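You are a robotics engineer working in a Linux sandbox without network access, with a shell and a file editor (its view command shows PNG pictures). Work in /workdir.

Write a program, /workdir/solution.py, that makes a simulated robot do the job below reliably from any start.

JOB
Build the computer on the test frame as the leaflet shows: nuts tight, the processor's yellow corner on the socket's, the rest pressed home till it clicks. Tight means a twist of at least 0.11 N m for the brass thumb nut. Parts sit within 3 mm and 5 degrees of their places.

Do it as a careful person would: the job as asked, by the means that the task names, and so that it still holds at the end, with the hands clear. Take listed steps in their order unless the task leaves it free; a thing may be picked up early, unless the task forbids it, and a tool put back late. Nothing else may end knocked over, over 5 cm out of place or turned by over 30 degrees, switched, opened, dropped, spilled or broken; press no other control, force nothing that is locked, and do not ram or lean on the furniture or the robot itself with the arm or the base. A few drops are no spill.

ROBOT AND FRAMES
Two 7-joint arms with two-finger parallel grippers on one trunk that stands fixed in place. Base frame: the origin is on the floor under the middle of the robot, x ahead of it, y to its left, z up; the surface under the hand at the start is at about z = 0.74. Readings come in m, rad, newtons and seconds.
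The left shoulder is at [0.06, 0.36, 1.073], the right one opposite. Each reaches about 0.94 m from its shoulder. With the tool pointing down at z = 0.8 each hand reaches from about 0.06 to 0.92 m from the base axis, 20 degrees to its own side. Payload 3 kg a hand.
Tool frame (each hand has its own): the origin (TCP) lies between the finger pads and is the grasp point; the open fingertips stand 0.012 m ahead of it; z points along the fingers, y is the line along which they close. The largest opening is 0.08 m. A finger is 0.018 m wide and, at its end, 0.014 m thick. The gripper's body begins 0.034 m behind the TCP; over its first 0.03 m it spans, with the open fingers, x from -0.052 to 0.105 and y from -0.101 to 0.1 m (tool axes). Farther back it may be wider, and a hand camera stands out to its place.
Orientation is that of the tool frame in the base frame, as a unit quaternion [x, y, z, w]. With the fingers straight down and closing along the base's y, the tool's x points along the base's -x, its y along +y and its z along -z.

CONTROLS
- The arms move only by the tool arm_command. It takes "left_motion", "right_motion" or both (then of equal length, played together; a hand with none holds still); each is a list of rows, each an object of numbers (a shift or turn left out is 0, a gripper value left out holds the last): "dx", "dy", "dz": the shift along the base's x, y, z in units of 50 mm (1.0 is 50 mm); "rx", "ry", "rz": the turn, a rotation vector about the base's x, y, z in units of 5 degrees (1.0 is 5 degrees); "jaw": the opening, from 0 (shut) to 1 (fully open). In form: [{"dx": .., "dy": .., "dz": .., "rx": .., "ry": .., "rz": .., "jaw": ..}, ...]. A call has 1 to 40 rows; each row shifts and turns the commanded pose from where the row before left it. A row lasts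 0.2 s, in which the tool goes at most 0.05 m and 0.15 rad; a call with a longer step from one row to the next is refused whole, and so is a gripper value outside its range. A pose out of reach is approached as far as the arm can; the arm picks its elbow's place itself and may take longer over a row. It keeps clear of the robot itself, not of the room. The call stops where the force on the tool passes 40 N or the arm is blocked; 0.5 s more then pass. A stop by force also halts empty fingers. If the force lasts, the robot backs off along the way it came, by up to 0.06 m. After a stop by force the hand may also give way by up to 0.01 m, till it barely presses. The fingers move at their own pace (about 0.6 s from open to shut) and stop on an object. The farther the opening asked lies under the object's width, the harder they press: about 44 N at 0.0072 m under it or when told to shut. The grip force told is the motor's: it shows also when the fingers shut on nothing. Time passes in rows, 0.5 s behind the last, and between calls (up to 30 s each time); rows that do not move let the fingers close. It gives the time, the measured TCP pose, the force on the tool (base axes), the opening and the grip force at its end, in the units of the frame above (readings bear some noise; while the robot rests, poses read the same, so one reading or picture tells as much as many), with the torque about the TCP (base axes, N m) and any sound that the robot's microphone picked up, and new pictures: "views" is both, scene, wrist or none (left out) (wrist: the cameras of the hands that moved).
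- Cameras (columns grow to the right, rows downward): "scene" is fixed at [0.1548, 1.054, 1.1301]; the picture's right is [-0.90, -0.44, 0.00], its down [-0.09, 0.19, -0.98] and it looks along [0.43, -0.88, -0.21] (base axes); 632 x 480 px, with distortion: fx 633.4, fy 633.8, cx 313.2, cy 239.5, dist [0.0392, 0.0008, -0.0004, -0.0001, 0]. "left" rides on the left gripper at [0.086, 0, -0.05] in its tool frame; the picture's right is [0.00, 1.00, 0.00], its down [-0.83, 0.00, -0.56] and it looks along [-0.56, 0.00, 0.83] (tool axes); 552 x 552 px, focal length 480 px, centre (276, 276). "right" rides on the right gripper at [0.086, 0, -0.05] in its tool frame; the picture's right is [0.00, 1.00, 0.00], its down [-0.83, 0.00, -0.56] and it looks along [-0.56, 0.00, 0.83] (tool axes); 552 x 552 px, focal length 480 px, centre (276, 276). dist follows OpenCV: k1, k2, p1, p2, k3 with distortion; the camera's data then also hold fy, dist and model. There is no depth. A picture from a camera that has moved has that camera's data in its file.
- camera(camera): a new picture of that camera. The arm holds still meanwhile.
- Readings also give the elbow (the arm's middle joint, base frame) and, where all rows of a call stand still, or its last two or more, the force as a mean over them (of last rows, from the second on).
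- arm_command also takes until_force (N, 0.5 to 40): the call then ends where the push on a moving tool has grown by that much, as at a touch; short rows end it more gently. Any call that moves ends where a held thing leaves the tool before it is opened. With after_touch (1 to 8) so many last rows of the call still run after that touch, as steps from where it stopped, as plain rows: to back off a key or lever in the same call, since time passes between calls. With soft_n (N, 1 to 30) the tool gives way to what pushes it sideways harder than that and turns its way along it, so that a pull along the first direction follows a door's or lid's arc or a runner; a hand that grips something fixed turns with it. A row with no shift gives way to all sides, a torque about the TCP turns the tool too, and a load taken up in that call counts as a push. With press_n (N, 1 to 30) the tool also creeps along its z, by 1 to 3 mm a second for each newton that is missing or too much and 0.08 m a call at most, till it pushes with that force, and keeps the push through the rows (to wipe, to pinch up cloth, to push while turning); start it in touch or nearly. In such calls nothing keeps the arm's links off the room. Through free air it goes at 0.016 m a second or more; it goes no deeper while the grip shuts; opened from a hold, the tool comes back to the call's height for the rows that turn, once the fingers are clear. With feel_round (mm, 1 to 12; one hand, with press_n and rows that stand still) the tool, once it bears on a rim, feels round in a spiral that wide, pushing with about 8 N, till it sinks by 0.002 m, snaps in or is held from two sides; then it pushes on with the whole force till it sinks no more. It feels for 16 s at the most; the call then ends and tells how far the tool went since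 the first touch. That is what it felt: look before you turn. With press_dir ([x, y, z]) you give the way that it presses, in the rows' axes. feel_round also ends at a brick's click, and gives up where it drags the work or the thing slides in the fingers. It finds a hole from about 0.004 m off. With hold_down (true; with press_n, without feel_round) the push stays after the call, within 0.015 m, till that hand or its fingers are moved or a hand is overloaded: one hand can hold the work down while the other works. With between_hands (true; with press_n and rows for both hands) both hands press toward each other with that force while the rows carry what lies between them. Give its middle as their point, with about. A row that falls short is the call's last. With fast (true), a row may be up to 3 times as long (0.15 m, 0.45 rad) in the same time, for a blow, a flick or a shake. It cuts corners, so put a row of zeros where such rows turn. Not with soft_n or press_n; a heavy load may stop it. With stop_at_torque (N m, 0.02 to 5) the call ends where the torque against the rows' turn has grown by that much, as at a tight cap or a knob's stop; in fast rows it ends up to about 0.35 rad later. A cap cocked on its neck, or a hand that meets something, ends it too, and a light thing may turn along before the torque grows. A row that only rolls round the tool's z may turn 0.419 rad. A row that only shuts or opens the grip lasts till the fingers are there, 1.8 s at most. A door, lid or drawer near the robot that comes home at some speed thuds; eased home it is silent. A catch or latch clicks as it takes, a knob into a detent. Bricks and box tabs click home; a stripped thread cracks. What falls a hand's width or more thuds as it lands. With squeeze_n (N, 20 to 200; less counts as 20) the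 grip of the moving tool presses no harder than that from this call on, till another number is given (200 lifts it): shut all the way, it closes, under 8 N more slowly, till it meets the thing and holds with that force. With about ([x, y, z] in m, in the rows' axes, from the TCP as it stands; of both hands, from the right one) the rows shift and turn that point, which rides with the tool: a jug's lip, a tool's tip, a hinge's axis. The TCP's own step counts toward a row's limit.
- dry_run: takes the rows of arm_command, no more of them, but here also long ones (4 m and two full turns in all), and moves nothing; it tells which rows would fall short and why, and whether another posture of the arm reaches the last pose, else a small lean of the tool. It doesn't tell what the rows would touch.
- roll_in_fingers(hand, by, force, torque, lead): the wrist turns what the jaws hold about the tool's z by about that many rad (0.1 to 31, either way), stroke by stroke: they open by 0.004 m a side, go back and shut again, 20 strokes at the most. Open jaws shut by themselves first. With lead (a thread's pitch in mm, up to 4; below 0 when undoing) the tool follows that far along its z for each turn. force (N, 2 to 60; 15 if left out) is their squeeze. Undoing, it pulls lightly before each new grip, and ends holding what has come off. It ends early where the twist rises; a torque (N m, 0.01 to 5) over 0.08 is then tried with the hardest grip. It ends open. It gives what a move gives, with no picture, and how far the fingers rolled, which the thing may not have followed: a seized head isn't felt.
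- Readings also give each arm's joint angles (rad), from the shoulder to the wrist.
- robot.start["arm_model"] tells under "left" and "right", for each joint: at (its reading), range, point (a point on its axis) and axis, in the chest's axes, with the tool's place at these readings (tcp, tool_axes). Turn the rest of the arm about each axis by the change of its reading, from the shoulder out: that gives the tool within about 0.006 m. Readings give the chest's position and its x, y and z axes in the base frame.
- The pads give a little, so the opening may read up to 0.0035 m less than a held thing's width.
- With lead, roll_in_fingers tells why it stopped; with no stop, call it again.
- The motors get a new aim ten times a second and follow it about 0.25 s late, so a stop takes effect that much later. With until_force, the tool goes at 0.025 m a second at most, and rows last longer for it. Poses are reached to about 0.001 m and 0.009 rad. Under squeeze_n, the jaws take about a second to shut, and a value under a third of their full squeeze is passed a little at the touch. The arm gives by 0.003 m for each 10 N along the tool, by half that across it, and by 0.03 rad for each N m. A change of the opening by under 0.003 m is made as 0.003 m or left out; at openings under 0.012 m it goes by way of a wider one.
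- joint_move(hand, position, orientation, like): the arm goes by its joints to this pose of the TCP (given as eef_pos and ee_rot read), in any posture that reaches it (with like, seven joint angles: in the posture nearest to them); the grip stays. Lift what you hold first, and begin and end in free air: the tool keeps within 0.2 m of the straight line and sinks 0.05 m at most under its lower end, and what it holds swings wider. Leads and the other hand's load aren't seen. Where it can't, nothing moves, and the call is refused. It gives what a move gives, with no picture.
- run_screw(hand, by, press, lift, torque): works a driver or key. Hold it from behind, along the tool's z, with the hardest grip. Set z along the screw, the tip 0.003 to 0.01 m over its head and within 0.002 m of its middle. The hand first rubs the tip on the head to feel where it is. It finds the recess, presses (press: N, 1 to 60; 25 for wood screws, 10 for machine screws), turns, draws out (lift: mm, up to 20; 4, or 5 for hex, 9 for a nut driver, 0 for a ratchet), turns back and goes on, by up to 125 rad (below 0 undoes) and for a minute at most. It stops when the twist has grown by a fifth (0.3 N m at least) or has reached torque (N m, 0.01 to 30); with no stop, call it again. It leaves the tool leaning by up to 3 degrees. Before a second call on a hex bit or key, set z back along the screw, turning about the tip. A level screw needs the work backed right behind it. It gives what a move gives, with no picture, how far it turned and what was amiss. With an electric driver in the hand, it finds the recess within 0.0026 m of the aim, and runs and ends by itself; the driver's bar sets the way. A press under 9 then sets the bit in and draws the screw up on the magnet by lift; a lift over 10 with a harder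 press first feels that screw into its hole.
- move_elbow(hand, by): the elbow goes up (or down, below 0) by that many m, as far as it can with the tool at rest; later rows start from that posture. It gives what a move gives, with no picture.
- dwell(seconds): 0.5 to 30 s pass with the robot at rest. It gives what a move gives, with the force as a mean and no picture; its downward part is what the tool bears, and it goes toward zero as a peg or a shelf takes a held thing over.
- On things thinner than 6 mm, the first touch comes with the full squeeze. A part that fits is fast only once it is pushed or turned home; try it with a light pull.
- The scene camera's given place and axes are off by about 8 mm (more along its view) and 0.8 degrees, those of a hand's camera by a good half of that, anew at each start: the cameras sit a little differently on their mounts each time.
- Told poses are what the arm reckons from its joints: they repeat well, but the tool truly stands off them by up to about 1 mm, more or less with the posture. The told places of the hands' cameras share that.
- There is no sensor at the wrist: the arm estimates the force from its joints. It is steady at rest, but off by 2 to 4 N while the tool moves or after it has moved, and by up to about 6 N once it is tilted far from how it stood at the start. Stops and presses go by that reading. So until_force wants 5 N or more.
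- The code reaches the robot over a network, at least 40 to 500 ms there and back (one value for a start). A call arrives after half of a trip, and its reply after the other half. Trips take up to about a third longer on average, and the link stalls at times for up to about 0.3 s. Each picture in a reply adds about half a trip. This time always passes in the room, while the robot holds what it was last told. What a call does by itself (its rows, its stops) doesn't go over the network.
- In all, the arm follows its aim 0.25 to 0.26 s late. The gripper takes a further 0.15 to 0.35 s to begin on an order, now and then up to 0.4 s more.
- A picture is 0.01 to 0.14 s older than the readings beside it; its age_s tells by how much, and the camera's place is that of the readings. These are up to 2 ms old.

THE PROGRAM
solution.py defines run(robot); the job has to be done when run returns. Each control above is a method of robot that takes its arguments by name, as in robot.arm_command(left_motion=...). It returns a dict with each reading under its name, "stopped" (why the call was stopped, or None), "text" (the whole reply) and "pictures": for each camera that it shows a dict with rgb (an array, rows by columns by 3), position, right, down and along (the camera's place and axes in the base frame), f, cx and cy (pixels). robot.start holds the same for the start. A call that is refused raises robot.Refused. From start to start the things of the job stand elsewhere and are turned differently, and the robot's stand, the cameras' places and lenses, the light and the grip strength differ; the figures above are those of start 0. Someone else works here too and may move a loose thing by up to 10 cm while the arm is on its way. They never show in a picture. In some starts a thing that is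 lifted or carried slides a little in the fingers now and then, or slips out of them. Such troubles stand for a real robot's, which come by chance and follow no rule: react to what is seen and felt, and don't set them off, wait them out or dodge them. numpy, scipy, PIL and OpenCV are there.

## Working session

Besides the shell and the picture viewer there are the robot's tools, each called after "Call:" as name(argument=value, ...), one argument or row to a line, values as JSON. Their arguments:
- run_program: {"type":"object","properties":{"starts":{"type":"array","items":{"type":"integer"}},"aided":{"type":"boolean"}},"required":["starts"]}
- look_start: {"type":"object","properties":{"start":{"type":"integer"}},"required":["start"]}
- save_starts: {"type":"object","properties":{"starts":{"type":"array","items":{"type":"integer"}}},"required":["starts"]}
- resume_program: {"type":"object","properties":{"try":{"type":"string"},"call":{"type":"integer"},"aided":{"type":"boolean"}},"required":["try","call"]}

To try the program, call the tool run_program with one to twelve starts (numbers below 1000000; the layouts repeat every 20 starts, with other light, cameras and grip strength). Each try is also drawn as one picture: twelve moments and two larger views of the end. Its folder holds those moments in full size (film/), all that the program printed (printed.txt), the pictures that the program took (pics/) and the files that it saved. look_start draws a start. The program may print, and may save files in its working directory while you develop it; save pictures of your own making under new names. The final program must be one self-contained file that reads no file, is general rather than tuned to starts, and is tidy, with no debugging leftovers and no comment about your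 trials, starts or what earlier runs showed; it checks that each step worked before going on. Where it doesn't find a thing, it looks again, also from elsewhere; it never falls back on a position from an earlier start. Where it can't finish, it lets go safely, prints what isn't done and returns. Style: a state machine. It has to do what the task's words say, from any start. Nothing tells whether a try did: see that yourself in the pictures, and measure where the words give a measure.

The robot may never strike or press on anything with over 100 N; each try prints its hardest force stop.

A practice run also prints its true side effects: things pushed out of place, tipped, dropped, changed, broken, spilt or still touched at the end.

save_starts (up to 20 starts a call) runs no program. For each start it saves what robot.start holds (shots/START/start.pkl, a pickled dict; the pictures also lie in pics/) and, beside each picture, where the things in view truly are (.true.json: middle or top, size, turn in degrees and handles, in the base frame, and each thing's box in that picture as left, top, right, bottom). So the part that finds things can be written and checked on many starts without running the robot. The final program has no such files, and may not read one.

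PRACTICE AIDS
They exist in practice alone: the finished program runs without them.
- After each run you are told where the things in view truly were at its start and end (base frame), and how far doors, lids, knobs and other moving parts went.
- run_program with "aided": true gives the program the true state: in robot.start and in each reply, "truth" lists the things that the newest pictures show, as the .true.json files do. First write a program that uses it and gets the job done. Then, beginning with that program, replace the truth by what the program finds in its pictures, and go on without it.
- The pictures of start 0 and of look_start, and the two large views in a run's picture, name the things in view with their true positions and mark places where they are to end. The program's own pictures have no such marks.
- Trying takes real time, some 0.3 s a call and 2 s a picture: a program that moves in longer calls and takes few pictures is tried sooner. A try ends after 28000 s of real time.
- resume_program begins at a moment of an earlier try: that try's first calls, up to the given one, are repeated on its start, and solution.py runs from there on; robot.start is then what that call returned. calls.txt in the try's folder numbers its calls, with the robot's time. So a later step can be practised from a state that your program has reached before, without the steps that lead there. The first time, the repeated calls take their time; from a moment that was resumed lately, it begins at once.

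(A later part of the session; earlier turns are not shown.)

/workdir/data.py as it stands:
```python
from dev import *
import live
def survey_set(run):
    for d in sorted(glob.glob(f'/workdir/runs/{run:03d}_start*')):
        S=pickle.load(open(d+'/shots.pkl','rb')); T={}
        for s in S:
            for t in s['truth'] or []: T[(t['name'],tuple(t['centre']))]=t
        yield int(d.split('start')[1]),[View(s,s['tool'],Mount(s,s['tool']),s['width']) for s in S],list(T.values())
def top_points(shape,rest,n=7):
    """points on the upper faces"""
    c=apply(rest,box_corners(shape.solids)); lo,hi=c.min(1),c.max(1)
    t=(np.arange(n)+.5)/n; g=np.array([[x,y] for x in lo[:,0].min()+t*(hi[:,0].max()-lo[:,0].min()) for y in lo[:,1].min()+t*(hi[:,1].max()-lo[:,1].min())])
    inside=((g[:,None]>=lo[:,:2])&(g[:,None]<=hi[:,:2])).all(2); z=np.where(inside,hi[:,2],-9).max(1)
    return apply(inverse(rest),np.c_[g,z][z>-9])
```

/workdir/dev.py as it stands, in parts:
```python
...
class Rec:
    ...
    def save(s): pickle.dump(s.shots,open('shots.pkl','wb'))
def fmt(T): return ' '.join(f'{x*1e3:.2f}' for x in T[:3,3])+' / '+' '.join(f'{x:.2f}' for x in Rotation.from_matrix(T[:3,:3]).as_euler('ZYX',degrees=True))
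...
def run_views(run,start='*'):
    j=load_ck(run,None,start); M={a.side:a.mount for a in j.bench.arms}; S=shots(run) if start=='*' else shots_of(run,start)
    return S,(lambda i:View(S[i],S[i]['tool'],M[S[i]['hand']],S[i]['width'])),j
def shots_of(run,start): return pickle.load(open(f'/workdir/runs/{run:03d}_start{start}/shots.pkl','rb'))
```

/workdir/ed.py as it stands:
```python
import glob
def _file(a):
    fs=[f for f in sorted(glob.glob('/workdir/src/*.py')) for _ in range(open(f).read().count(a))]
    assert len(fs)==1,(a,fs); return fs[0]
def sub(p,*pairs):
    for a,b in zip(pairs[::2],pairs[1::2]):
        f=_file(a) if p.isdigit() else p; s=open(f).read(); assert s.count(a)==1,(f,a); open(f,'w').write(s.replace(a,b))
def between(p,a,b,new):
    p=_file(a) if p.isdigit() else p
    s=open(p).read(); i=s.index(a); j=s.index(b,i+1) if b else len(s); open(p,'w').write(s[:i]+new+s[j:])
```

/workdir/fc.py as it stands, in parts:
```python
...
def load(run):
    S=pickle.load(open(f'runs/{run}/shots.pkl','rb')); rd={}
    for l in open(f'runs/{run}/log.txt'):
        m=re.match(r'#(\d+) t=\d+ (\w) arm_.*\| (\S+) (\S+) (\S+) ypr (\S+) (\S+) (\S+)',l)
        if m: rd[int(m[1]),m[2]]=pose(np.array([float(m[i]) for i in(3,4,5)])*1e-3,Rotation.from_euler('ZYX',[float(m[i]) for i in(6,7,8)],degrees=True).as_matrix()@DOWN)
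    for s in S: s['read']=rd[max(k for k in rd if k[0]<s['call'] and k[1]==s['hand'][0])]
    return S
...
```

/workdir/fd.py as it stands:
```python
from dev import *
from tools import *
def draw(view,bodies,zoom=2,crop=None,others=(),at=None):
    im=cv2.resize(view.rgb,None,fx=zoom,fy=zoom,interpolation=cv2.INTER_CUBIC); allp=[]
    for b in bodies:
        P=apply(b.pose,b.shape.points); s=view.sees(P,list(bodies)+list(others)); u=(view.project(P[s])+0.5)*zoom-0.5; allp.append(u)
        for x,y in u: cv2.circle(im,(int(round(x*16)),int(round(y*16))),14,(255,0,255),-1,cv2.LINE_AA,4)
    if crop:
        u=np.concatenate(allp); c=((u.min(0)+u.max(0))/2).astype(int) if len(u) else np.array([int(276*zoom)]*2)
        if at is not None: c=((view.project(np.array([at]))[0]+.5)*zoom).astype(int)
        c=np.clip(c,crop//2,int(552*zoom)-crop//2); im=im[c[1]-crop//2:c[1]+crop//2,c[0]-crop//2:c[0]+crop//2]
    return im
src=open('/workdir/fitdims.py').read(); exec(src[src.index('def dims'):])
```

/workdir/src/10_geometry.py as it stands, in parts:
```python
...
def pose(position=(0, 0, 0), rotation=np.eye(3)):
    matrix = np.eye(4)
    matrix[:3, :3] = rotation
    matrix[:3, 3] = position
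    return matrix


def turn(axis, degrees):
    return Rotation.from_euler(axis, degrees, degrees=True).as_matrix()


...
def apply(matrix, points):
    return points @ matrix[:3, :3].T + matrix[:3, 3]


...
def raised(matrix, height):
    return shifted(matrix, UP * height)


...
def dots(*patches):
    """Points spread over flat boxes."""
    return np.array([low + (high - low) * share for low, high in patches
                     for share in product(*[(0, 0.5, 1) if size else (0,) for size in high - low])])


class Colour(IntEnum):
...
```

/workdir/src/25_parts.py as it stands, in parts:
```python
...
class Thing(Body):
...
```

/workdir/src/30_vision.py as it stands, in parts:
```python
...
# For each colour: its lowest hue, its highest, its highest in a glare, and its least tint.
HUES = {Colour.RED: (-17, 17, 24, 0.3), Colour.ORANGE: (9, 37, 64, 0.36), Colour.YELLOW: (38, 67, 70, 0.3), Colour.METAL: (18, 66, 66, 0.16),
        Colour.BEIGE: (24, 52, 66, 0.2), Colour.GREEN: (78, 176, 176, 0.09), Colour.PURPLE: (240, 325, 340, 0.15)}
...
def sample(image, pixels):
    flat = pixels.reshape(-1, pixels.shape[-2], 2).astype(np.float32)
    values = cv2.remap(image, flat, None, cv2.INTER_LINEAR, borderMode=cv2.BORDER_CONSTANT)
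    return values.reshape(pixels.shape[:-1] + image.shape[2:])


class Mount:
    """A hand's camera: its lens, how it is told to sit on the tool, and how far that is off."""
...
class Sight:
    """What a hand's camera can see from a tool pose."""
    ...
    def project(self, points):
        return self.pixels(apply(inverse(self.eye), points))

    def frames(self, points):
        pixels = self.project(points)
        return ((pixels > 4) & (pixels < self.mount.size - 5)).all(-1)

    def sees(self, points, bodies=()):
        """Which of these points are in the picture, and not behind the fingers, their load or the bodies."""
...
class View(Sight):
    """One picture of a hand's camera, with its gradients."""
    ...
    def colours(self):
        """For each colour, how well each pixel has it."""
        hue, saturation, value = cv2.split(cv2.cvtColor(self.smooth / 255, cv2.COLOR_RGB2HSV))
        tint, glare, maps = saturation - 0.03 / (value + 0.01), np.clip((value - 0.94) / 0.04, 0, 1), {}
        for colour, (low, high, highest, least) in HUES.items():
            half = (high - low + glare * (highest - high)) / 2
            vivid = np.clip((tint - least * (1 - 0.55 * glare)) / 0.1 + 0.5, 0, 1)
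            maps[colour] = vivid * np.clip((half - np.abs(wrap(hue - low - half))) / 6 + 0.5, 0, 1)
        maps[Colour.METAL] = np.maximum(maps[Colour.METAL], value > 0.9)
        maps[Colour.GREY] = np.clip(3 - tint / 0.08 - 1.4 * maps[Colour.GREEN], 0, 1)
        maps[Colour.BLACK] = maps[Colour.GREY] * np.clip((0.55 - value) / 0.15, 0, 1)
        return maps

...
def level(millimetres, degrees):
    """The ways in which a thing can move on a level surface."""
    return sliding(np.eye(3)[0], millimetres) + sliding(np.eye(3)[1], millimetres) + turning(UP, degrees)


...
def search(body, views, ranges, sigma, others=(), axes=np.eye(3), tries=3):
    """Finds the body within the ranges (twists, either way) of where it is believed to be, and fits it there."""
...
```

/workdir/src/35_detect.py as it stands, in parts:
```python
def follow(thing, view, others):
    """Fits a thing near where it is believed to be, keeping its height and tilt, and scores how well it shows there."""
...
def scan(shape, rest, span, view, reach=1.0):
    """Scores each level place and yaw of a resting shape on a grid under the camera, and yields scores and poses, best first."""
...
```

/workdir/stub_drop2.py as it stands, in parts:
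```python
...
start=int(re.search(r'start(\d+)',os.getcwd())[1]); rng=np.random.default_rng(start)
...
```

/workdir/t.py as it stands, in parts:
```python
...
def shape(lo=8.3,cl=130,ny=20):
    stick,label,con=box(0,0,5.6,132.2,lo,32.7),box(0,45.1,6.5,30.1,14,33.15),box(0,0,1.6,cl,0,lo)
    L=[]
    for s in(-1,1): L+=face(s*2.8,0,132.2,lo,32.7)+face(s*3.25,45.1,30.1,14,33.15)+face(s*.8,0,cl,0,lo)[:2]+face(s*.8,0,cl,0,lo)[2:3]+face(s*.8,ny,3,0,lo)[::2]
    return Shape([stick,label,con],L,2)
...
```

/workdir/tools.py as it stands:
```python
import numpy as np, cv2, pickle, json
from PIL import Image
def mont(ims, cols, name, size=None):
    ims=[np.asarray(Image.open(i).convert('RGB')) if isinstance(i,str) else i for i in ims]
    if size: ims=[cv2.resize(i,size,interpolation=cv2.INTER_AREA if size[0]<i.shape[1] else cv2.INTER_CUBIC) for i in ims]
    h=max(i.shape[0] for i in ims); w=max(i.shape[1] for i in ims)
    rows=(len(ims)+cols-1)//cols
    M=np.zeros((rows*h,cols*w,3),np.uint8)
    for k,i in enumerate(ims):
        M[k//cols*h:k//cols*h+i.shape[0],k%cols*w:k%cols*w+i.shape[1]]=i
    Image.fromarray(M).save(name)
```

View /workdir/tmp/a.png

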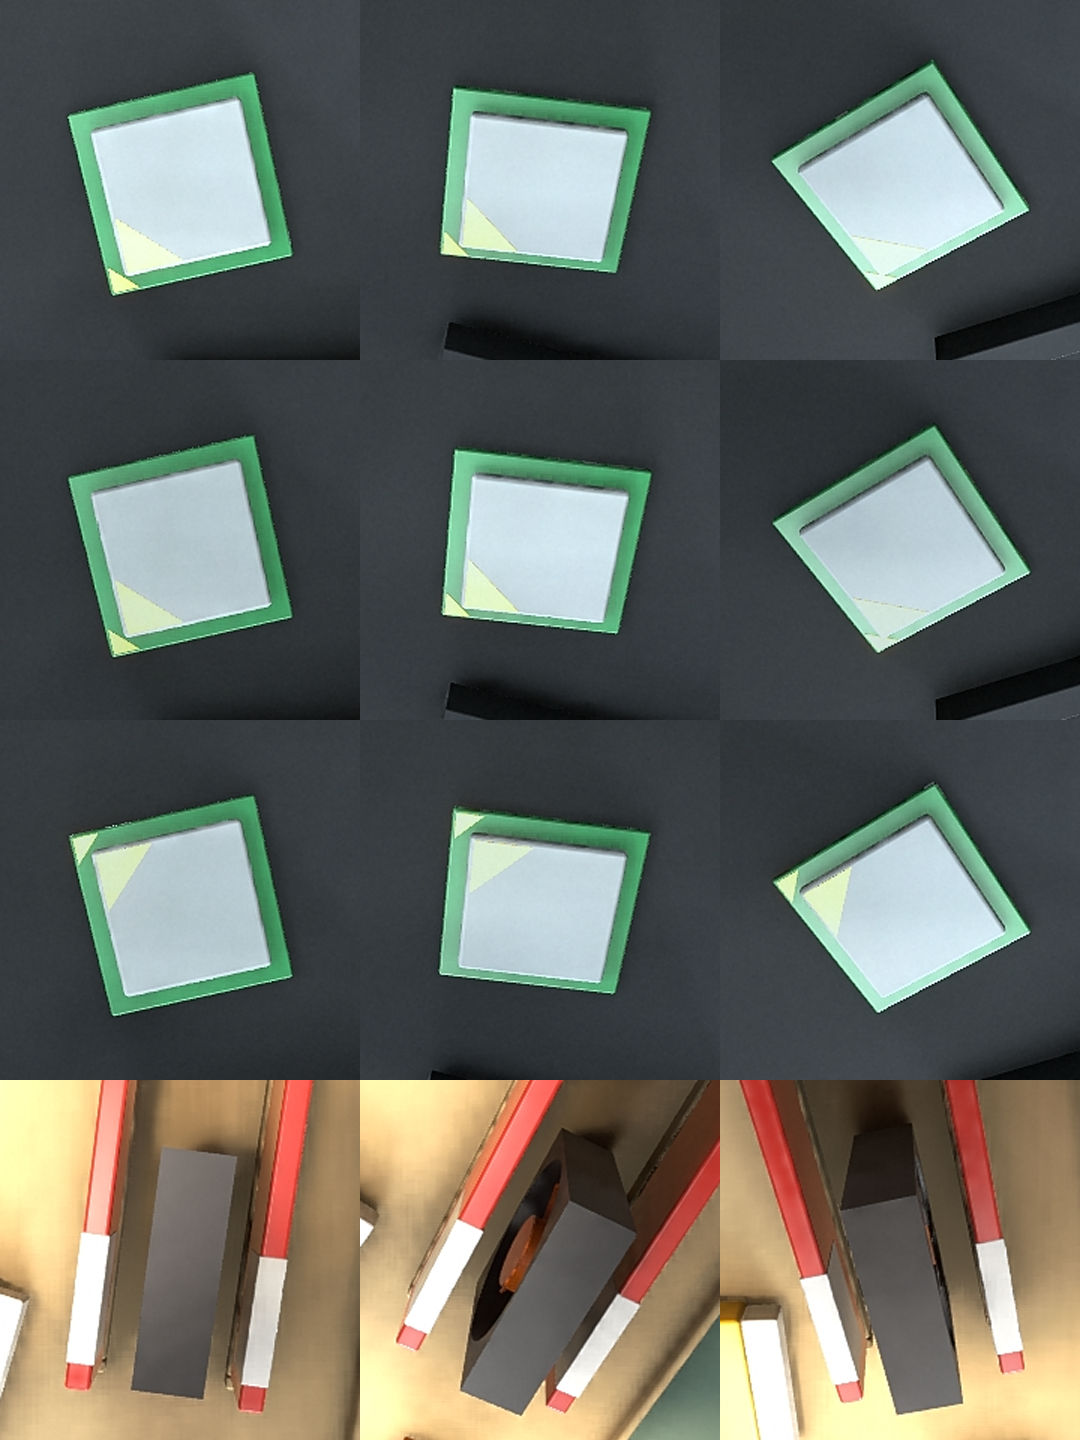

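```bash
cd /workdir && cat > t46.py <<'E'
from fd import *
D=pickle.load(open('drops.pkl','rb')); K={k.name:k for k in PARTS+FURNITURE}
for i in (46,48,61,44):
    d=D[i]; kind=K[d['name']]; c=np.array(d['truth']['centre']); print(i,d['truth'])
    far,near=([View(s,s['tool'],d['mount'],s['width']) for s in d[w]] for w in('far','near'))
    t=Thing(kind,pose(c-UP*.0021,turn('z',d['truth']['yaw'])))
    search(t,near,level(4,3),FREE); print(fmt(t.pose),t.support)
    for v in near+far:
        hsv=cv2.cvtColor(v.smooth/255,cv2.COLOR_RGB2HSV); out=[]
        for col,P in t.shape.paint.items():
            u=v.project(apply(t.pose,P)); h=sample(hsv,u)
            if col is Colour.YELLOW: out.append(f'Y {sample(v.colours[col],u).mean():.2f} big {np.round(h[:5].mean(0),2)} small {np.round(h[5:].mean(0),2)}')
            else: out.append(f'{col.name} {sample(v.colours[col],u).mean():.2f} {np.round(np.median(h,0),2)}')
        print('  ',*out)
E
OMP_NUM_THREADS=1 python3 t46.py
```

```text
46 {'name': 'processor', 'centre': [0.635, 0.191, 0.746], 'size': [0.038, 0.038, 0.005], 'yaw': 103.0, 'tilt': 0, 'foot_top_z': [0.744, 0.749]}
635.76 190.94 745.07 / 103.30 -0.27 -0.16 0.7647334625816602
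   GREY 1.00 [1.9496e+02 1.2000e-01 9.2000e-01] GREEN 1.00 [141.82   0.53   0.66] Y 0.22 big [81.53  0.13  1.  ] small [70.39  0.29  1.  ]
   GREY 1.00 [1.964e+02 1.200e-01 9.200e-01] GREEN 1.00 [142.81   0.49   0.62] Y 0.00 big [85.64  0.2   0.97] small [79.48  0.26  0.97]
   GREY 1.00 [1.9751e+02 1.3000e-01 9.2000e-01] GREEN 1.00 [147.56   0.32   0.71] Y 0.00 big [1.5202e+02 8.0000e-02 9.8000e-01] small [1.5209e+02 8.0000e-02 9.8000e-01]
   GREY 1.00 [1.9705e+02 1.3000e-01 7.6000e-01] GREEN 1.00 [142.57   0.49   0.53] Y 0.00 big [70.51  0.39  0.92] small [71.79  0.41  0.93]
   GREY 1.00 [1.9683e+02 1.3000e-01 7.7000e-01] GREEN 1.00 [142.39   0.47   0.55] Y 0.05 big [70.29  0.39  0.95] small [70.91  0.41  0.94]
   GREY 1.00 [1.9681e+02 1.3000e-01 7.6000e-01] GREEN 1.00 [148.04   0.32   0.63] Y 0.00 big [73.17  0.35  0.92] small [75.52  0.32  0.91]
48 {'name': 'processor', 'centre': [0.626, 0.191, 0.746], 'size': [0.038, 0.038, 0.005], 'yaw': 13.0, 'tilt': 0, 'foot_top_z': [0.744, 0.749]}
627.21 191.03 745.07 / 13.38 -0.20 0.15 0.7626944736861171
   GREY 1.00 [1.9586e+02 1.2000e-01 8.1000e-01] GREEN 1.00 [142.4    0.55   0.61] Y 0.00 big [89.96  0.17  0.92] small [91.41  0.16  0.92]
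   GREY 1.00 [1.9774e+02 1.3000e-01 8.8000e-01] GREEN 1.00 [145.     0.47   0.65] Y 0.00 big [101.6    0.12   0.93] small [102.09   0.12   0.93]
   GREY 1.00 [1.9803e+02 1.3000e-01 9.2000e-01] GREEN 1.00 [149.16   0.31   0.88] Y 0.00 big [86.21  0.19  0.96] small [81.76  0.23  0.96]
   GREY 1.00 [1.9777e+02 1.3000e-01 8.0000e-01] GREEN 1.00 [143.3    0.5    0.59] Y 0.18 big [71.21  0.38  0.98] small [72.45  0.4   0.97]
   GREY 1.00 [1.9684e+02 1.3000e-01 8.2000e-01] GREEN 1.00 [146.03   0.42   0.65] Y 0.59 big [68.38  0.37  0.98] small [70.5   0.41  0.95]
   GREY 1.00 [1.9653e+02 1.3000e-01 7.8000e-01] GREEN 1.00 [147.98   0.32   0.7 ] Y 0.00 big [73.39  0.34  0.94] small [74.42  0.37  0.94]
61 {'name': 'processor', 'centre': [0.571, 0.008, 0.774], 'size': [0.038, 0.038, 0.005], 'yaw': -68.0, 'tilt': 19, 'foot_top_z': [0.766, 0.783]}
570.32 7.76 773.44 / -68.29 -3.70 -0.90 0.27005578712892087
   GREY 1.00 [36.1   0.11  0.72] GREEN 1.00 [132.21   0.56   0.5 ] Y 0.52 big [59.2   0.73  0.97] small [90.36  0.5   0.46]
   GREY 1.00 [37.    0.05  0.63] GREEN 0.67 [136.15   0.55   0.46] Y 0.49 big [57.58  0.72  0.93] small [113.44   0.39   0.42]
   GREY 1.00 [2.1559e+02 3.0000e-02 5.4000e-01] GREEN 0.82 [135.19   0.44   0.49] Y 1.00 big [43.99  0.82  0.87] small [43.94  0.83  0.74]
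   GREY 1.00 [36.33  0.06  0.77] GREEN 1.00 [136.94   0.57   0.46] Y 0.30 big [65.28  0.62  0.86] small [95.63  0.35  0.56]
   GREY 1.00 [35.73  0.06  0.78] GREEN 0.81 [135.17   0.53   0.57] Y 0.31 big [63.39  0.73  0.81] small [115.97   0.26   0.45]
   GREY 1.00 [36.17  0.06  0.89] GREEN 0.87 [132.71   0.4    0.64] Y 1.00 big [59.88  0.62  1.  ] small [60.59  0.62  0.97]
44 {'name': 'processor', 'centre': [0.545, -0.282, 0.753], 'size': [0.038, 0.038, 0.005], 'yaw': -139.0, 'tilt': 14, 'foot_top_z': [0.744, 0.761]}
544.27 -282.20 750.28 / -138.12 -3.87 2.50 0.2779373804368529
   GREY 1.00 [2.984e+02 2.000e-02 5.800e-01] GREEN 1.00 [136.86   0.54   0.43] Y 0.89 big [41.87  0.71  0.8 ] small [40.76  0.55  0.51]
   GREY 1.00 [2.6228e+02 2.0000e-02 5.5000e-01] GREEN 1.00 [135.68   0.47   0.41] Y 0.46 big [53.25  0.62  0.63] small [35.67  0.39  0.55]
   GREY 1.00 [2.5731e+02 2.0000e-02 5.4000e-01] GREEN 0.96 [135.24   0.35   0.44] Y 0.72 big [44.59  0.57  0.71] small [38.58  0.42  0.52]
   GREY 1.00 [2.6184e+02 2.0000e-02 6.2000e-01] GREEN 1.00 [135.84   0.51   0.44] Y 0.99 big [44.44  0.65  0.85] small [41.63  0.57  0.64]
   GREY 1.00 [3.1205e+02 2.0000e-02 6.6000e-01] GREEN 0.97 [134.36   0.46   0.44] Y 0.62 big [50.15  0.55  0.8 ] small [36.47  0.44  0.7 ]
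   GREY 1.00 [2.9892e+02 2.0000e-02 6.7000e-01] GREEN 0.94 [133.34   0.31   0.53] Y 0.97 big [50.05  0.51  0.84] small [41.81  0.53  0.65]
```

```bash
cd /workdir && ls shots | head -100 | tr '\n' ' ' && cat > twb.py <<'E'
from fd import *
ims=[]
for s in (101,114,118,121,146,149,115,125,111,116,100,102):
    st=pickle.load(open(f'shots/{s}/start.pkl','rb'))
    ims.append(cv2.resize(np.asarray(st['pictures']['left' if s%2 else 'right']['rgb']),(368,368),interpolation=cv2.INTER_AREA))
from PIL import Image
Image.fromarray(np.vstack([np.hstack(ims[k:k+4]) for k in range(0,len(ims),4)])).save('tmp/a.png')
E
OMP_NUM_THREADS=1 python3 twb.py
```

```text
0 1 10 100 101 102 103 104 105 106 107 108 109 11 110 111 112 113 114 115 116 117 118 119 12 120 121 122 123 124 125 126 127 128 129 13 130 131 132 133 134 135 136 137 138 139 14 140 141 142 143 144 145 146 147 148 149 15 150 151 152 153 154 155 156 157 158 159 16 17 18 19 2 3 4 5 6 7 8 9 
```

View /workdir/tmp/a.png

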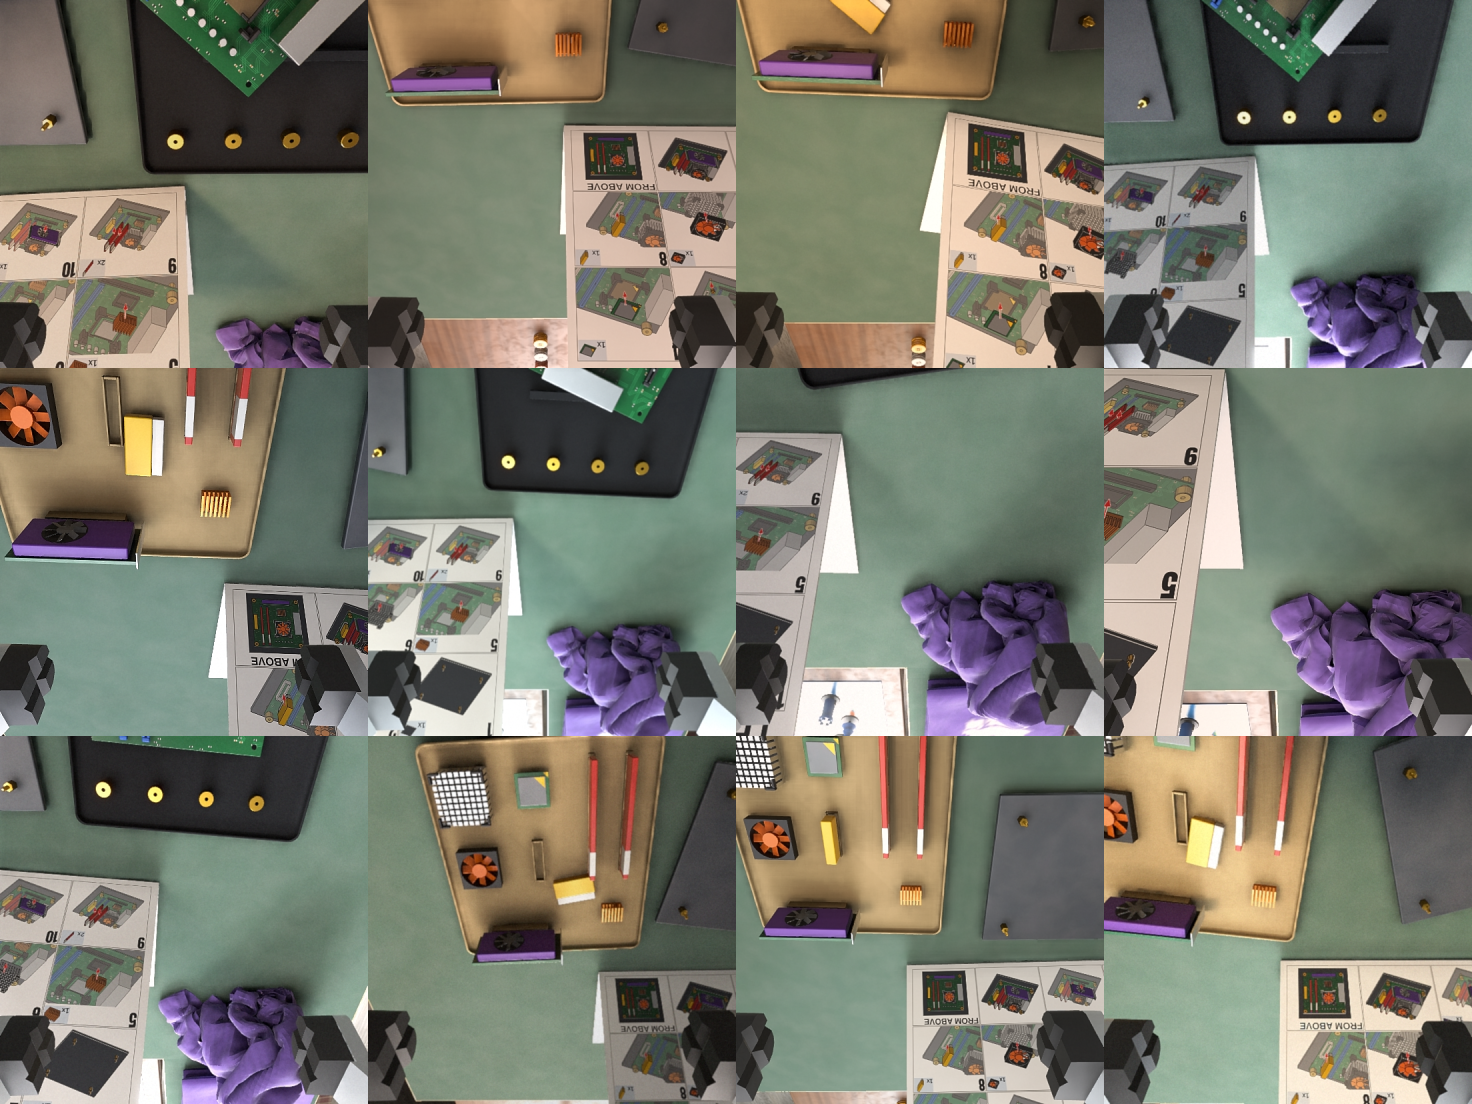

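```bash
cd /workdir && cat > twb.py <<'E'
from fd import *
def cast(rgb,tool,mount,opening):
    s=Sight(tool,mount,opening)
    P=np.concatenate([dots(box(0,side*(opening/2/MM+7),12,8,-2,8)) for side in(-1,1)])*MM
    u=s.project(apply(tool,P)); ok=s.frames(apply(tool,P))
    c=sample(cv2.GaussianBlur(np.asarray(rgb).astype(np.float32),(0,0),3),u[ok]).sum(0); return c/c[1],c[1]/ok.sum(),ok.sum()
for s in (101,114,118,121,146,149,115,125,111,116,100,102,103,104):
    st=pickle.load(open(f'shots/{s}/start.pkl','rb')); out=[]
    for h in('left','right'):
        tool=pose(st[h+'_eef_pos'],Rotation.from_quat(st[h+'_ee_rot']).as_matrix()); p=st['pictures'][h]
        c,v,n=cast(p['rgb'],tool,Mount(p,tool),.08)
        im=np.asarray(p['rgb']).astype(np.float32); hsv=cv2.cvtColor(im/255,cv2.COLOR_RGB2HSV)
        m=(hsv[...,0]>70)&(hsv[...,0]<190)&(hsv[...,1]>.1)&(hsv[...,1]<.45)&(hsv[...,2]>.3); t=np.median(im[m],0); t/=t[1]
        out.append(f'{c[0]:.2f} {c[2]:.2f} v{v:.0f} n{n} table {t[0]:.2f} {t[2]:.2f} bal {t[0]/c[0]:.2f} {t[2]/c[2]:.2f}')
    print(s,' | '.join(out))
for run,start in((36,60),(36,62)):
    S,V,j=run_views(run,start)
    for h in('left','right'):
        M=[a.mount for a in j.bench.arms if a.side==h][0]
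        print(run,start,h,' '.join('%.2f/%.2f'%tuple(cast(s['rgb'],s['tool'],M,s['width'])[0][::2]) for s in [s for s in S if s['hand']==h and s['width']>.07][:40:2]))
E
OMP_NUM_THREADS=1 python3 twb.py
```

```text
101 1.06 0.90 v60 n48 table 0.92 0.81 bal 0.87 0.91 | 1.20 0.87 v66 n48 table 0.94 0.81 bal 0.79 0.94
114 1.02 1.02 v62 n48 table 0.85 0.87 bal 0.84 0.85 | 1.12 0.93 v57 n48 table 0.91 0.83 bal 0.81 0.90
118 1.03 0.94 v88 n47 table 0.85 0.81 bal 0.82 0.86 | 1.17 0.83 v44 n48 table 0.93 0.78 bal 0.79 0.94
121 0.98 1.02 v70 n48 table 0.82 0.92 bal 0.83 0.90 | 1.00 0.98 v60 n48 table 0.82 0.91 bal 0.82 0.93
146 0.96 1.10 v57 n49 table 0.78 0.96 bal 0.81 0.87 | 0.99 1.03 v89 n48 table 0.82 0.92 bal 0.83 0.89
149 0.95 1.00 v110 n48 table 0.80 0.88 bal 0.84 0.88 | 0.93 0.98 v58 n48 table 0.77 0.87 bal 0.83 0.89
115 1.02 0.99 v92 n47 table 0.84 0.87 bal 0.83 0.88 | 1.00 0.99 v96 n48 table 0.84 0.90 bal 0.84 0.91
125 1.06 0.95 v73 n48 table 0.86 0.87 bal 0.81 0.91 | 0.97 1.01 v121 n48 table 0.83 0.91 bal 0.86 0.90
111 1.01 0.99 v90 n46 table 0.83 0.88 bal 0.82 0.89 | 0.98 0.96 v54 n48 table 0.80 0.89 bal 0.81 0.93
116 1.04 0.96 v80 n49 table 0.85 0.86 bal 0.82 0.90 | 1.04 0.94 v64 n48 table 0.89 0.85 bal 0.85 0.90
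100 0.97 1.00 v87 n47 table 0.80 0.88 bal 0.83 0.87 | 0.98 0.97 v80 n47 table 0.84 0.87 bal 0.86 0.90
102 0.99 1.00 v92 n47 table 0.85 0.88 bal 0.85 0.88 | 1.01 0.97 v59 n48 table 0.86 0.86 bal 0.85 0.89
103 1.01 0.98 v73 n50 table 0.85 0.89 bal 0.84 0.90 | 1.02 0.97 v68 n48 table 0.84 0.85 bal 0.83 0.88
104 1.01 1.02 v53 n48 table 0.79 0.86 bal 0.78 0.85 | 1.06 0.86 v44 n48 table 0.86 0.81 bal 0.81 0.95
36 60 left 0.93/0.99 0.93/0.98 0.91/0.99 0.92/1.00 0.92/0.98 0.93/0.99 0.93/0.98 0.93/0.99 0.92/0.99 0.93/0.98 0.91/0.99 0.93/1.02 0.93/0.99 0.92/1.00 0.92/0.99 0.92/1.01 0.93/1.01 0.93/0.99 0.92/1.01 0.92/0.96
36 60 right 1.02/0.96 1.02/0.95 1.03/0.94 1.02/0.93 1.02/0.94 1.00/0.92 1.01/0.97 1.04/0.94 1.01/0.95 1.03/0.94 1.02/0.96 1.07/0.91 1.04/0.93 1.04/0.94 1.07/0.91 1.05/0.93
36 62 left 1.06/0.94 1.08/0.92 1.07/0.93 1.06/0.93 1.04/0.93 1.04/0.94 1.07/0.92 1.05/0.94 1.05/0.89 1.06/0.90 1.09/0.91 1.05/0.94 1.06/0.89 1.06/0.93 1.05/0.94 1.04/0.93 1.06/0.93 1.05/0.94 1.06/0.93 1.05/0.94
36 62 right 1.02/0.97 1.04/0.95 1.02/0.95 1.01/0.96 1.00/0.95 1.04/0.95 1.02/0.96 1.04/0.95 1.04/0.95 1.04/0.95 1.02/0.97 1.01/0.97 1.01/0.94 1.03/0.96 1.04/0.95 1.03/0.96 1.01/0.97 1.03/0.95 1.04/0.95 1.03/0.95
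```

```bash
cd /workdir && cat td2.py && cat mkhunt.py
```

```text
from td import *
import td
def aug(v,g):
    rgb=np.clip(v.rgb*np.array(g),0,255).astype(np.uint8); return View(dict(rgb=rgb),v.tool,v.mount,.08)
def sets(mode):
    if mode=='real':
        for st in(60,61,62,73):
            S=shots_of(36,st); T={}
            for s in S[:7]:
                for t in s['truth'] or []: T[(t['name'],tuple(t['centre']))]=t
            yield st,[View(s,s['tool'],Mount(s,s['tool']),s['width']) for s in S[:7]],list(T.values())
        from wb import start_views
        for st in(101,114,115,116,118,120,122,125,135,136,140,143,145,146,153,156):
            for v,T in start_views(st)[1:]: yield st,[v],T
        return
    G={'plain':[(1,1,1)],'aug':[(1.45,1.3,1.15),(1.15,1,.85),(1.25,1.35,1.45),(.6,.68,.75)]}[mode]
    for n,(st,views,T) in enumerate(survey_set(26)): yield st,[aug(v,G[n%len(G)]) for v in views[::2]],T
evaluate(sets(sys.argv[1]),eval(sys.argv[2]))
from fd import draw,mont
ims=[]
for s,n,v,f in sorted(FP,key=lambda x:-x[0])[:12]:
    r=int(np.clip(np.ptp(v.project(f.points),axis=0).max()*2*1.8,200,1104))//2*2
    im=cv2.resize(draw(v,[f],crop=r),(300,300),interpolation=cv2.INTER_AREA); cv2.putText(im,f'{n[:14]} {s:.2f}',(2,14),0,.5,(255,0,0)); ims.append(im)
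if ims: mont(ims,6,f'tmp/fp_{sys.argv[1]}.png')
"""Adds the hunts of a run (aided for the log) to hunts.pkl."""
from fd import *
import live,os
def scenes(run,st):
    S=shots_of(run,st); M={a.side:a.mount for a in load_ck(run,None,st).bench.arms}; out=[]; last=[]; far=None
    for l in open(f'runs/{run:03d}_start{st}/log.txt'):
        if m:=re.match(r'== find:(.*) try .* call (\d+)',l): name,ck=m[1],int(m[2])
        if m:=re.match(r'#(\d+) shot (\d+)',l): last.append(S[int(m[2])])
        if m:=re.match(r'    track (\d) ',l):
            if m[1]=='3': far=last[-3:]; continue
            near=last[-3:]; v=View(near[0],near[0]['tool'],M[near[0]['hand']],.08)
            T=[t for t in near[0]['truth'] or [] if t['name']==live.NAMES[name]]
            if not T: continue
            t=min(T,key=lambda t:np.linalg.norm(v.project(np.array([t['centre']]))[0]-276))
            if np.linalg.norm(v.project(np.array([t['centre']]))[0]-276)>130: continue
            if any(d['name']==name and d['truth']['centre']==t['centre'] for d in out): continue
            j=load_ck(run,ck,st)
            things=[(x.kind.name,x.pose,x.shape.solids) for x in j.bench.things if not (x.kind.name==name and np.linalg.norm(x.middle-t['centre'])<.1)]
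            out.append(dict(start=st,name=name,truth=t,far=far,near=near,mount=M[near[0]['hand']],things=things))
    return out
D=pickle.load(open('drops.pkl','rb')); run=int(sys.argv[1])
for st in sys.argv[2:]: D+=scenes(run,int(st))
pickle.dump(D,open('drops.pkl','wb'))
print([(i,d['start'],d['name'][-6:],d['truth']['tilt']) for i,d in enumerate(D)])
```

```bash
cd /workdir && export OMP_NUM_THREADS=1 && (python3 td2.py real "PARTS+FURNITURE" > tmp/real_before.txt 2>&1 & python3 td2.py aug "PARTS+FURNITURE" > tmp/aug_before.txt 2>&1; wait); cat tmp/real_before.txt tmp/aug_before.txt | cut -c1-220
```

```text
mainboard: hit 14 [0.33 0.45 0.62] miss 0 [] fp 0 []
thumb nut: hit 63 [0.33 0.43 0.53] miss 0 [] fp 35 [(0.45, 101, 0), (0.42, 118, 0), (0.41, 101, 0), (0.4, 114, 0)]
processor: hit 15 [0.41 0.56 0.66] miss 0 [] fp 3 [(0.25, 73, 3), (0.22, 60, 3), (0.2, 61, 3)]
chipset cooler: hit 25 [0.49 0.68 0.77] miss 4 [(62, 2), (62, 4), (73, 2), (118, 0)] fp 4 [(0.43, 62, 4), (0.42, 73, 2), (0.37, 62, 2), (0.35, 118, 0)]
heat sink: hit 10 [0.41 0.46 0.52] miss 0 [] fp 9 [(0.36, 145, 0), (0.35, 60, 3), (0.34, 135, 0), (0.34, 61, 3)]
fan: hit 17 [0.56 0.59 0.67] miss 0 [] fp 4 [(0.32, 143, 0), (0.32, 125, 0), (0.27, 118, 0), (0.23, 62, 3)]
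power module: hit 20 [0.29 0.39 0.57] miss 1 [(62, 1)] fp 2 [(0.31, 62, 1), (0.29, 101, 0)]
memory module: hit 36 [0.39 0.45 0.55] miss 0 [] fp 0 []
graphics card: hit 22 [0.19 0.32 0.48] miss 0 [] fp 0 []
test frame: hit 4 [0.5  0.53 0.6 ] miss 0 [] fp 0 []
mainboard tray: hit 12 [0.49 0.55 0.62] miss 0 [] fp 2 [(0.41, 61, 6), (0.19, 61, 3)]
component tray: hit 11 [0.19 0.52 0.62] miss 0 [] fp 4 [(0.32, 62, 3), (0.2, 136, 0), (0.2, 118, 0), (0.18, 156, 0)]
leaflet: hit 3 [0.37 0.38 0.44] miss 0 [] fp 0 []
mainboard: hit 27 [0.2  0.42 0.58] miss 2 [(25, 0), (25, 1)] fp 0 []
thumb nut: hit 135 [0.21 0.32 0.45] miss 8 [(20, 2), (23, 0), (23, 0), (23, 0), (23, 1), (23, 1)] fp 15 [(0.49, 20, 1), (0.45, 20, 1), (0.38, 20, 2), (0.37, 29, 3)]
processor: hit 11 [0.32 0.4  0.66] miss 1 [(25, 3)] fp 0 []
chipset cooler: hit 11 [0.68 0.71 0.8 ] miss 1 [(32, 3)] fp 4 [(0.32, 25, 0), (0.27, 22, 2), (0.25, 31, 2), (0.24, 29, 0)]
heat sink: hit 0  miss 1 [(20, 1)] fp 0 []
fan: hit 1 [0.65 0.65 0.65] miss 0 [] fp 1 [(0.22, 21, 2)]
power module: hit 11 [0.21 0.36 0.42] miss 1 [(21, 3)] fp 4 [(0.41, 25, 0), (0.39, 21, 3), (0.36, 24, 1), (0.28, 24, 0)]
memory module: hit 22 [0.3  0.42 0.62] miss 2 [(21, 3), (25, 3)] fp 1 [(0.2, 21, 3)]
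graphics card: hit 1 [0.45 0.45 0.45] miss 0 [] fp 1 [(0.3, 28, 2)]
test frame: hit 0  miss 0 [] fp 0 []
mainboard tray: hit 25 [0.41 0.48 0.62] miss 0 [] fp 2 [(0.22, 27, 3), (0.2, 23, 3)]
component tray: hit 1 [0.38 0.38 0.38] miss 0 [] fp 2 [(0.41, 20, 3), (0.15, 31, 3)]
leaflet: hit 0  miss 0 [] fp 0 []
```

```bash
cd /workdir && export OMP_NUM_THREADS=1 && python3 - <<'E'
from ed import *
sub('30','''        """For each colour, how well each pixel has it."""
        hue, saturation, value = cv2.split(cv2.cvtColor(self.smooth / 255, cv2.COLOR_RGB2HSV))
''','''        """For each colour, how well each pixel has it. The grey fingertips give the white balance."""
        tips = (self.fingers[::2] + self.fingers[::2].mean(1, keepdims=True)) / 2
        grey = sample(self.smooth, self.project(apply(self.tool, dots(*tips)))).sum(0) + 300
        hue, saturation, value = cv2.split(cv2.cvtColor(np.minimum(self.smooth / 255 * grey.max() / grey, 1), cv2.COLOR_RGB2HSV))
''',"Colour.YELLOW: (38, 67, 70, 0.3)","Colour.YELLOW: (38, 67, 74, 0.22)")
E
python3 t46.py | cut -c1-200 | grep -o 'Y [0-9.]*' | tr '\n' ' '; (python3 td2.py real "PARTS+FURNITURE" > tmp/real_after.txt 2>&1 & python3 td2.py aug "PARTS+FURNITURE" > tmp/aug_after.txt 2>&1; wait); cat tmp/real_after.txt tmp/aug_after.txt | cut -c1-220
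```

```text
Y 1.00 Y 0.71 Y 1.00 Y 0.89 Y 1.00 Y 0.00 Y 1.00 Y 0.96 Y 1.00 Y 0.99 Y 1.00 Y 0.91 Y 1.00 Y 0.00 Y 1.00 Y 0.00 Y 1.00 Y 0.58 Y 1.00 Y 0.99 Y 1.00 Y 0.93 Y 1.00 Y 0.93 Y 1.00 Y 0.50 Y 1.00 Y 0.48 Y 1.00 Y 1.00 Y 1.00 Y 0.30 Y 1.00 Y 0.30 Y 1.00 Y 1.00 Y 1.00 Y 0.97 Y 1.00 Y 0.61 Y 1.00 Y 0.84 Y 1.00 Y 1.00 Y 1.00 Y 0.71 Y 1.00 Y 0.99 mainboard: hit 13 [0.33 0.46 0.64] miss 1 [(60, 0)] fp 0 []
thumb nut: hit 63 [0.31 0.43 0.53] miss 0 [] fp 33 [(0.4, 114, 0), (0.37, 101, 0), (0.37, 62, 3), (0.32, 118, 0)]
processor: hit 15 [0.41 0.51 0.66] miss 0 [] fp 3 [(0.32, 61, 3), (0.3, 60, 3), (0.24, 73, 3)]
chipset cooler: hit 26 [0.49 0.68 0.76] miss 3 [(62, 2), (62, 4), (73, 2)] fp 3 [(0.43, 62, 4), (0.42, 73, 2), (0.37, 62, 2)]
heat sink: hit 10 [0.41 0.46 0.52] miss 0 [] fp 9 [(0.36, 145, 0), (0.35, 60, 3), (0.34, 140, 0), (0.34, 135, 0)]
fan: hit 17 [0.56 0.59 0.67] miss 0 [] fp 4 [(0.32, 143, 0), (0.32, 125, 0), (0.29, 62, 3), (0.21, 118, 0)]
power module: hit 20 [0.31 0.44 0.57] miss 1 [(62, 1)] fp 1 [(0.38, 62, 1)]
memory module: hit 36 [0.42 0.48 0.58] miss 0 [] fp 0 []
graphics card: hit 22 [0.2 0.4 0.5] miss 0 [] fp 0 []
test frame: hit 4 [0.5  0.53 0.6 ] miss 0 [] fp 0 []
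mainboard tray: hit 12 [0.48 0.57 0.62] miss 0 [] fp 2 [(0.4, 61, 6), (0.2, 145, 0)]
component tray: hit 11 [0.19 0.53 0.63] miss 0 [] fp 3 [(0.22, 62, 3), (0.2, 136, 0), (0.18, 156, 0)]
leaflet: hit 3 [0.37 0.38 0.44] miss 0 [] fp 0 []
mainboard: hit 29 [0.2  0.46 0.58] miss 0 [] fp 0 []
thumb nut: hit 142 [0.26 0.35 0.47] miss 1 [(25, 2)] fp 8 [(0.37, 24, 3), (0.35, 25, 3), (0.34, 24, 3), (0.28, 31, 3)]
processor: hit 12 [0.54 0.6  0.68] miss 0 [] fp 0 []
chipset cooler: hit 11 [0.51 0.68 0.8 ] miss 1 [(20, 1)] fp 3 [(0.27, 22, 2), (0.26, 31, 2), (0.26, 25, 2)]
heat sink: hit 1 [0.48 0.48 0.48] miss 0 [] fp 0 []
fan: hit 1 [0.66 0.66 0.66] miss 0 [] fp 1 [(0.2, 21, 2)]
power module: hit 12 [0.25 0.41 0.47] miss 0 [] fp 0 []
memory module: hit 24 [0.54 0.6  0.66] miss 0 [] fp 0 []
graphics card: hit 1 [0.44 0.44 0.44] miss 0 [] fp 1 [(0.3, 28, 2)]
test frame: hit 0  miss 0 [] fp 0 []
mainboard tray: hit 25 [0.41 0.51 0.62] miss 0 [] fp 2 [(0.42, 20, 3), (0.18, 23, 3)]
component tray: hit 1 [0.38 0.38 0.38] miss 0 [] fp 1 [(0.15, 31, 3)]
leaflet: hit 0  miss 0 [] fp 0 []
```

View /workdir/tmp/fp_real.png

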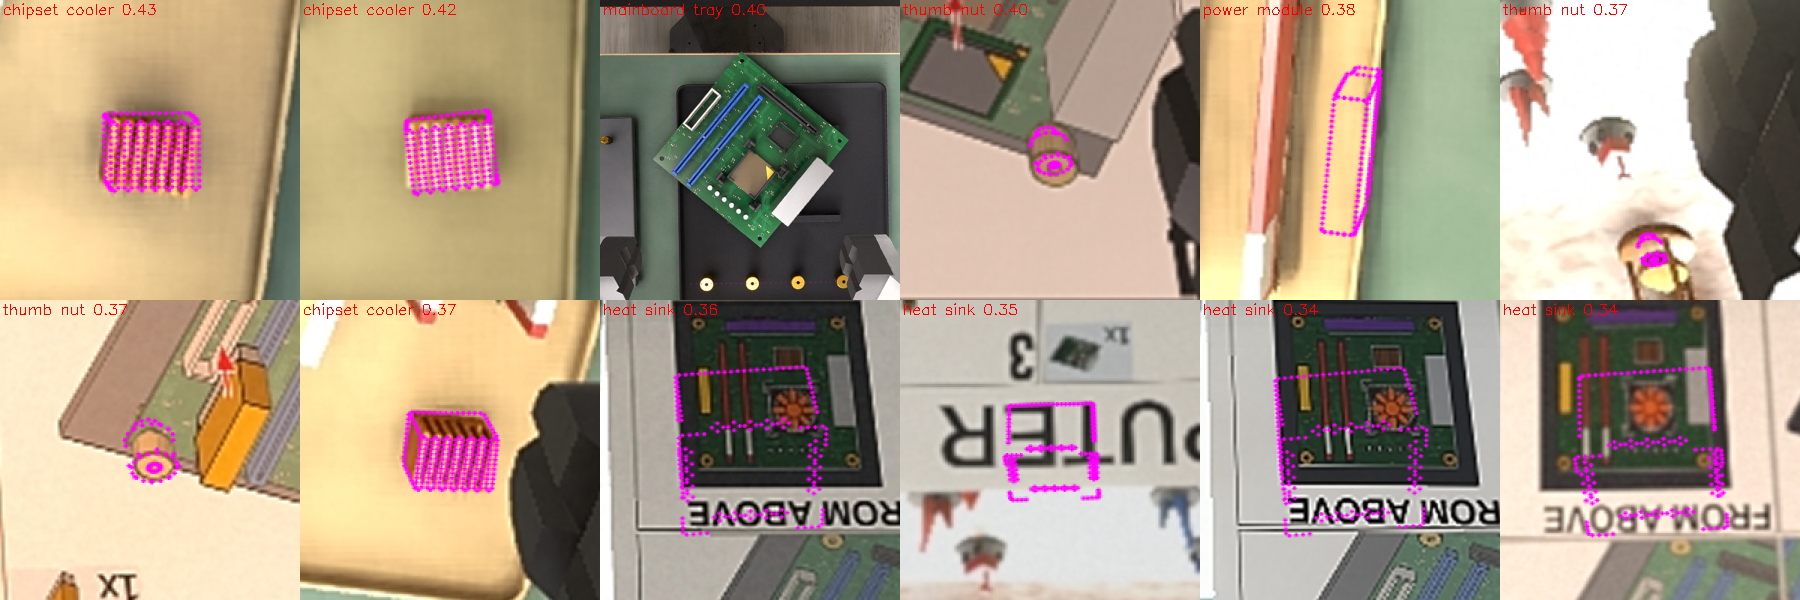

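```bash
cd /workdir && cat td.py | head -50; cat > t60.py <<'E'
from td import *
from fd import draw,mont
S=shots_of(36,60); s=S[0]; v=View(s,s['tool'],Mount(s,s['tool']),s['width'])
print([t for t in s['truth'] if t['name']=='mainboard'])
ims=[]
for rest in BOARD.rests:
    for promise,place in islice(scan(BOARD.shape,raised(rest,.74),360,v),6):
        t=Thing(BOARD,place); sc=follow(t,v,[]); print(round(promise,2),fmt(t.pose),sc,v.sees(t.points).mean())
mont([v.rgb,np.dstack([v.colours[Colour.GREEN]*255]*3).astype(np.uint8),np.dstack([v.colours[Colour.GREY]*255]*3).astype(np.uint8)],3,'tmp/a.png')
E
OMP_NUM_THREADS=1 python3 t60.py
```

```text
import sys; sys.path.insert(0,'/workdir')
from data import *
cv2.setNumThreads(1)
FP=[]
def right(k,f,G):
    return [i for i,Ts in enumerate(G) for p in Ts if np.linalg.norm(Body(k.shape,p).middle-f.middle)<.022 and (k is NUT or np.degrees(np.arccos(np.clip(p[:3,2]@f.pose[:3,2],-1,1)))<10 and (abs(f.pose[2,2])<.3 or abs(wrap(heading(p[:3,0])-heading(f.pose[:3,0]),360/k.turns))<4))]
def evaluate(sets,kinds):
    R={k.name:dict(hit=[],miss=[],fp=[]) for k in kinds}
    for st,views,T in sets:
        for vi,v in enumerate(views):
            A=likeliest([f for k in kinds for f in detect(k,v,.74,[])],lambda k:max(1,len(k.seats)))
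            for k in kinds:
                r=R[k.name]; G=live.truth_poses(k,T); used=set()
                for f in A:
                    if f.kind is not k: continue
                    ok=right(k,f,G); used|=set(ok)
                    if not ok and G: FP.append((float(f.score),k.name,v,f))
                    if ok or G: r['hit' if ok else 'fp'].append((round(float(f.score),2),st,vi))
                for i,Ts in enumerate(G):
                    if i not in used and v.sees(Body(k.shape,Ts[0]).points).mean()>.85: r['miss'].append((st,vi))
    for n,r in R.items():
        h=np.array(r['hit']).reshape(-1,3)
        print(f"{n}: hit {len(h)}",np.percentile(h[:,0],[0,10,50]).round(2) if len(h) else '',f"miss {len(r['miss'])}",r['miss'][:6],f"fp {len(r['fp'])}",sorted(r['fp'],reverse=True)[:4])
if __name__=='__main__':
    part=int(sys.argv[2]); ks=PARTS+FURNITURE
    evaluate((s for s in survey_set(int(sys.argv[1])) if s[0]%2==part),ks)
    from fd import draw,mont
    ims=[]
    for s,n,v,f in sorted(FP,key=lambda x:-x[0])[:24]:
        r=int(np.clip(np.ptp(v.project(f.points),axis=0).max()*2*1.6,200,1104))//2*2
        im=cv2.resize(draw(v,[f],crop=r),(260,260),interpolation=cv2.INTER_AREA); cv2.putText(im,f'{n[:14]} {s:.2f}',(2,14),0,.5,(255,255,255)); ims.append(im)
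    if ims: mont(ims,6,f'tmp/fp{part}.png')
[{'name': 'mainboard', 'centre': [0.622, 0.233, 0.77], 'size': [0.17, 0.17, 0.034], 'yaw': -88.0, 'tilt': 0, 'foot_top_z': [0.753, 0.787]}]
0.86 634.34 230.45 754.30 / -90.00 0.00 0.00 0.0 1.0
0.74 634.34 233.19 754.30 / -100.23 0.00 0.00 0.0 1.0
0.73 639.83 238.67 754.30 / 96.14 0.00 0.00 0.0 1.0
0.7 634.34 230.45 754.30 / -79.77 0.00 0.00 0.0 1.0
0.7 639.83 235.93 754.30 / 85.91 0.00 0.00 0.0 1.0
0.7 623.37 235.93 754.30 / 94.09 0.00 0.00 0.0 1.0
```

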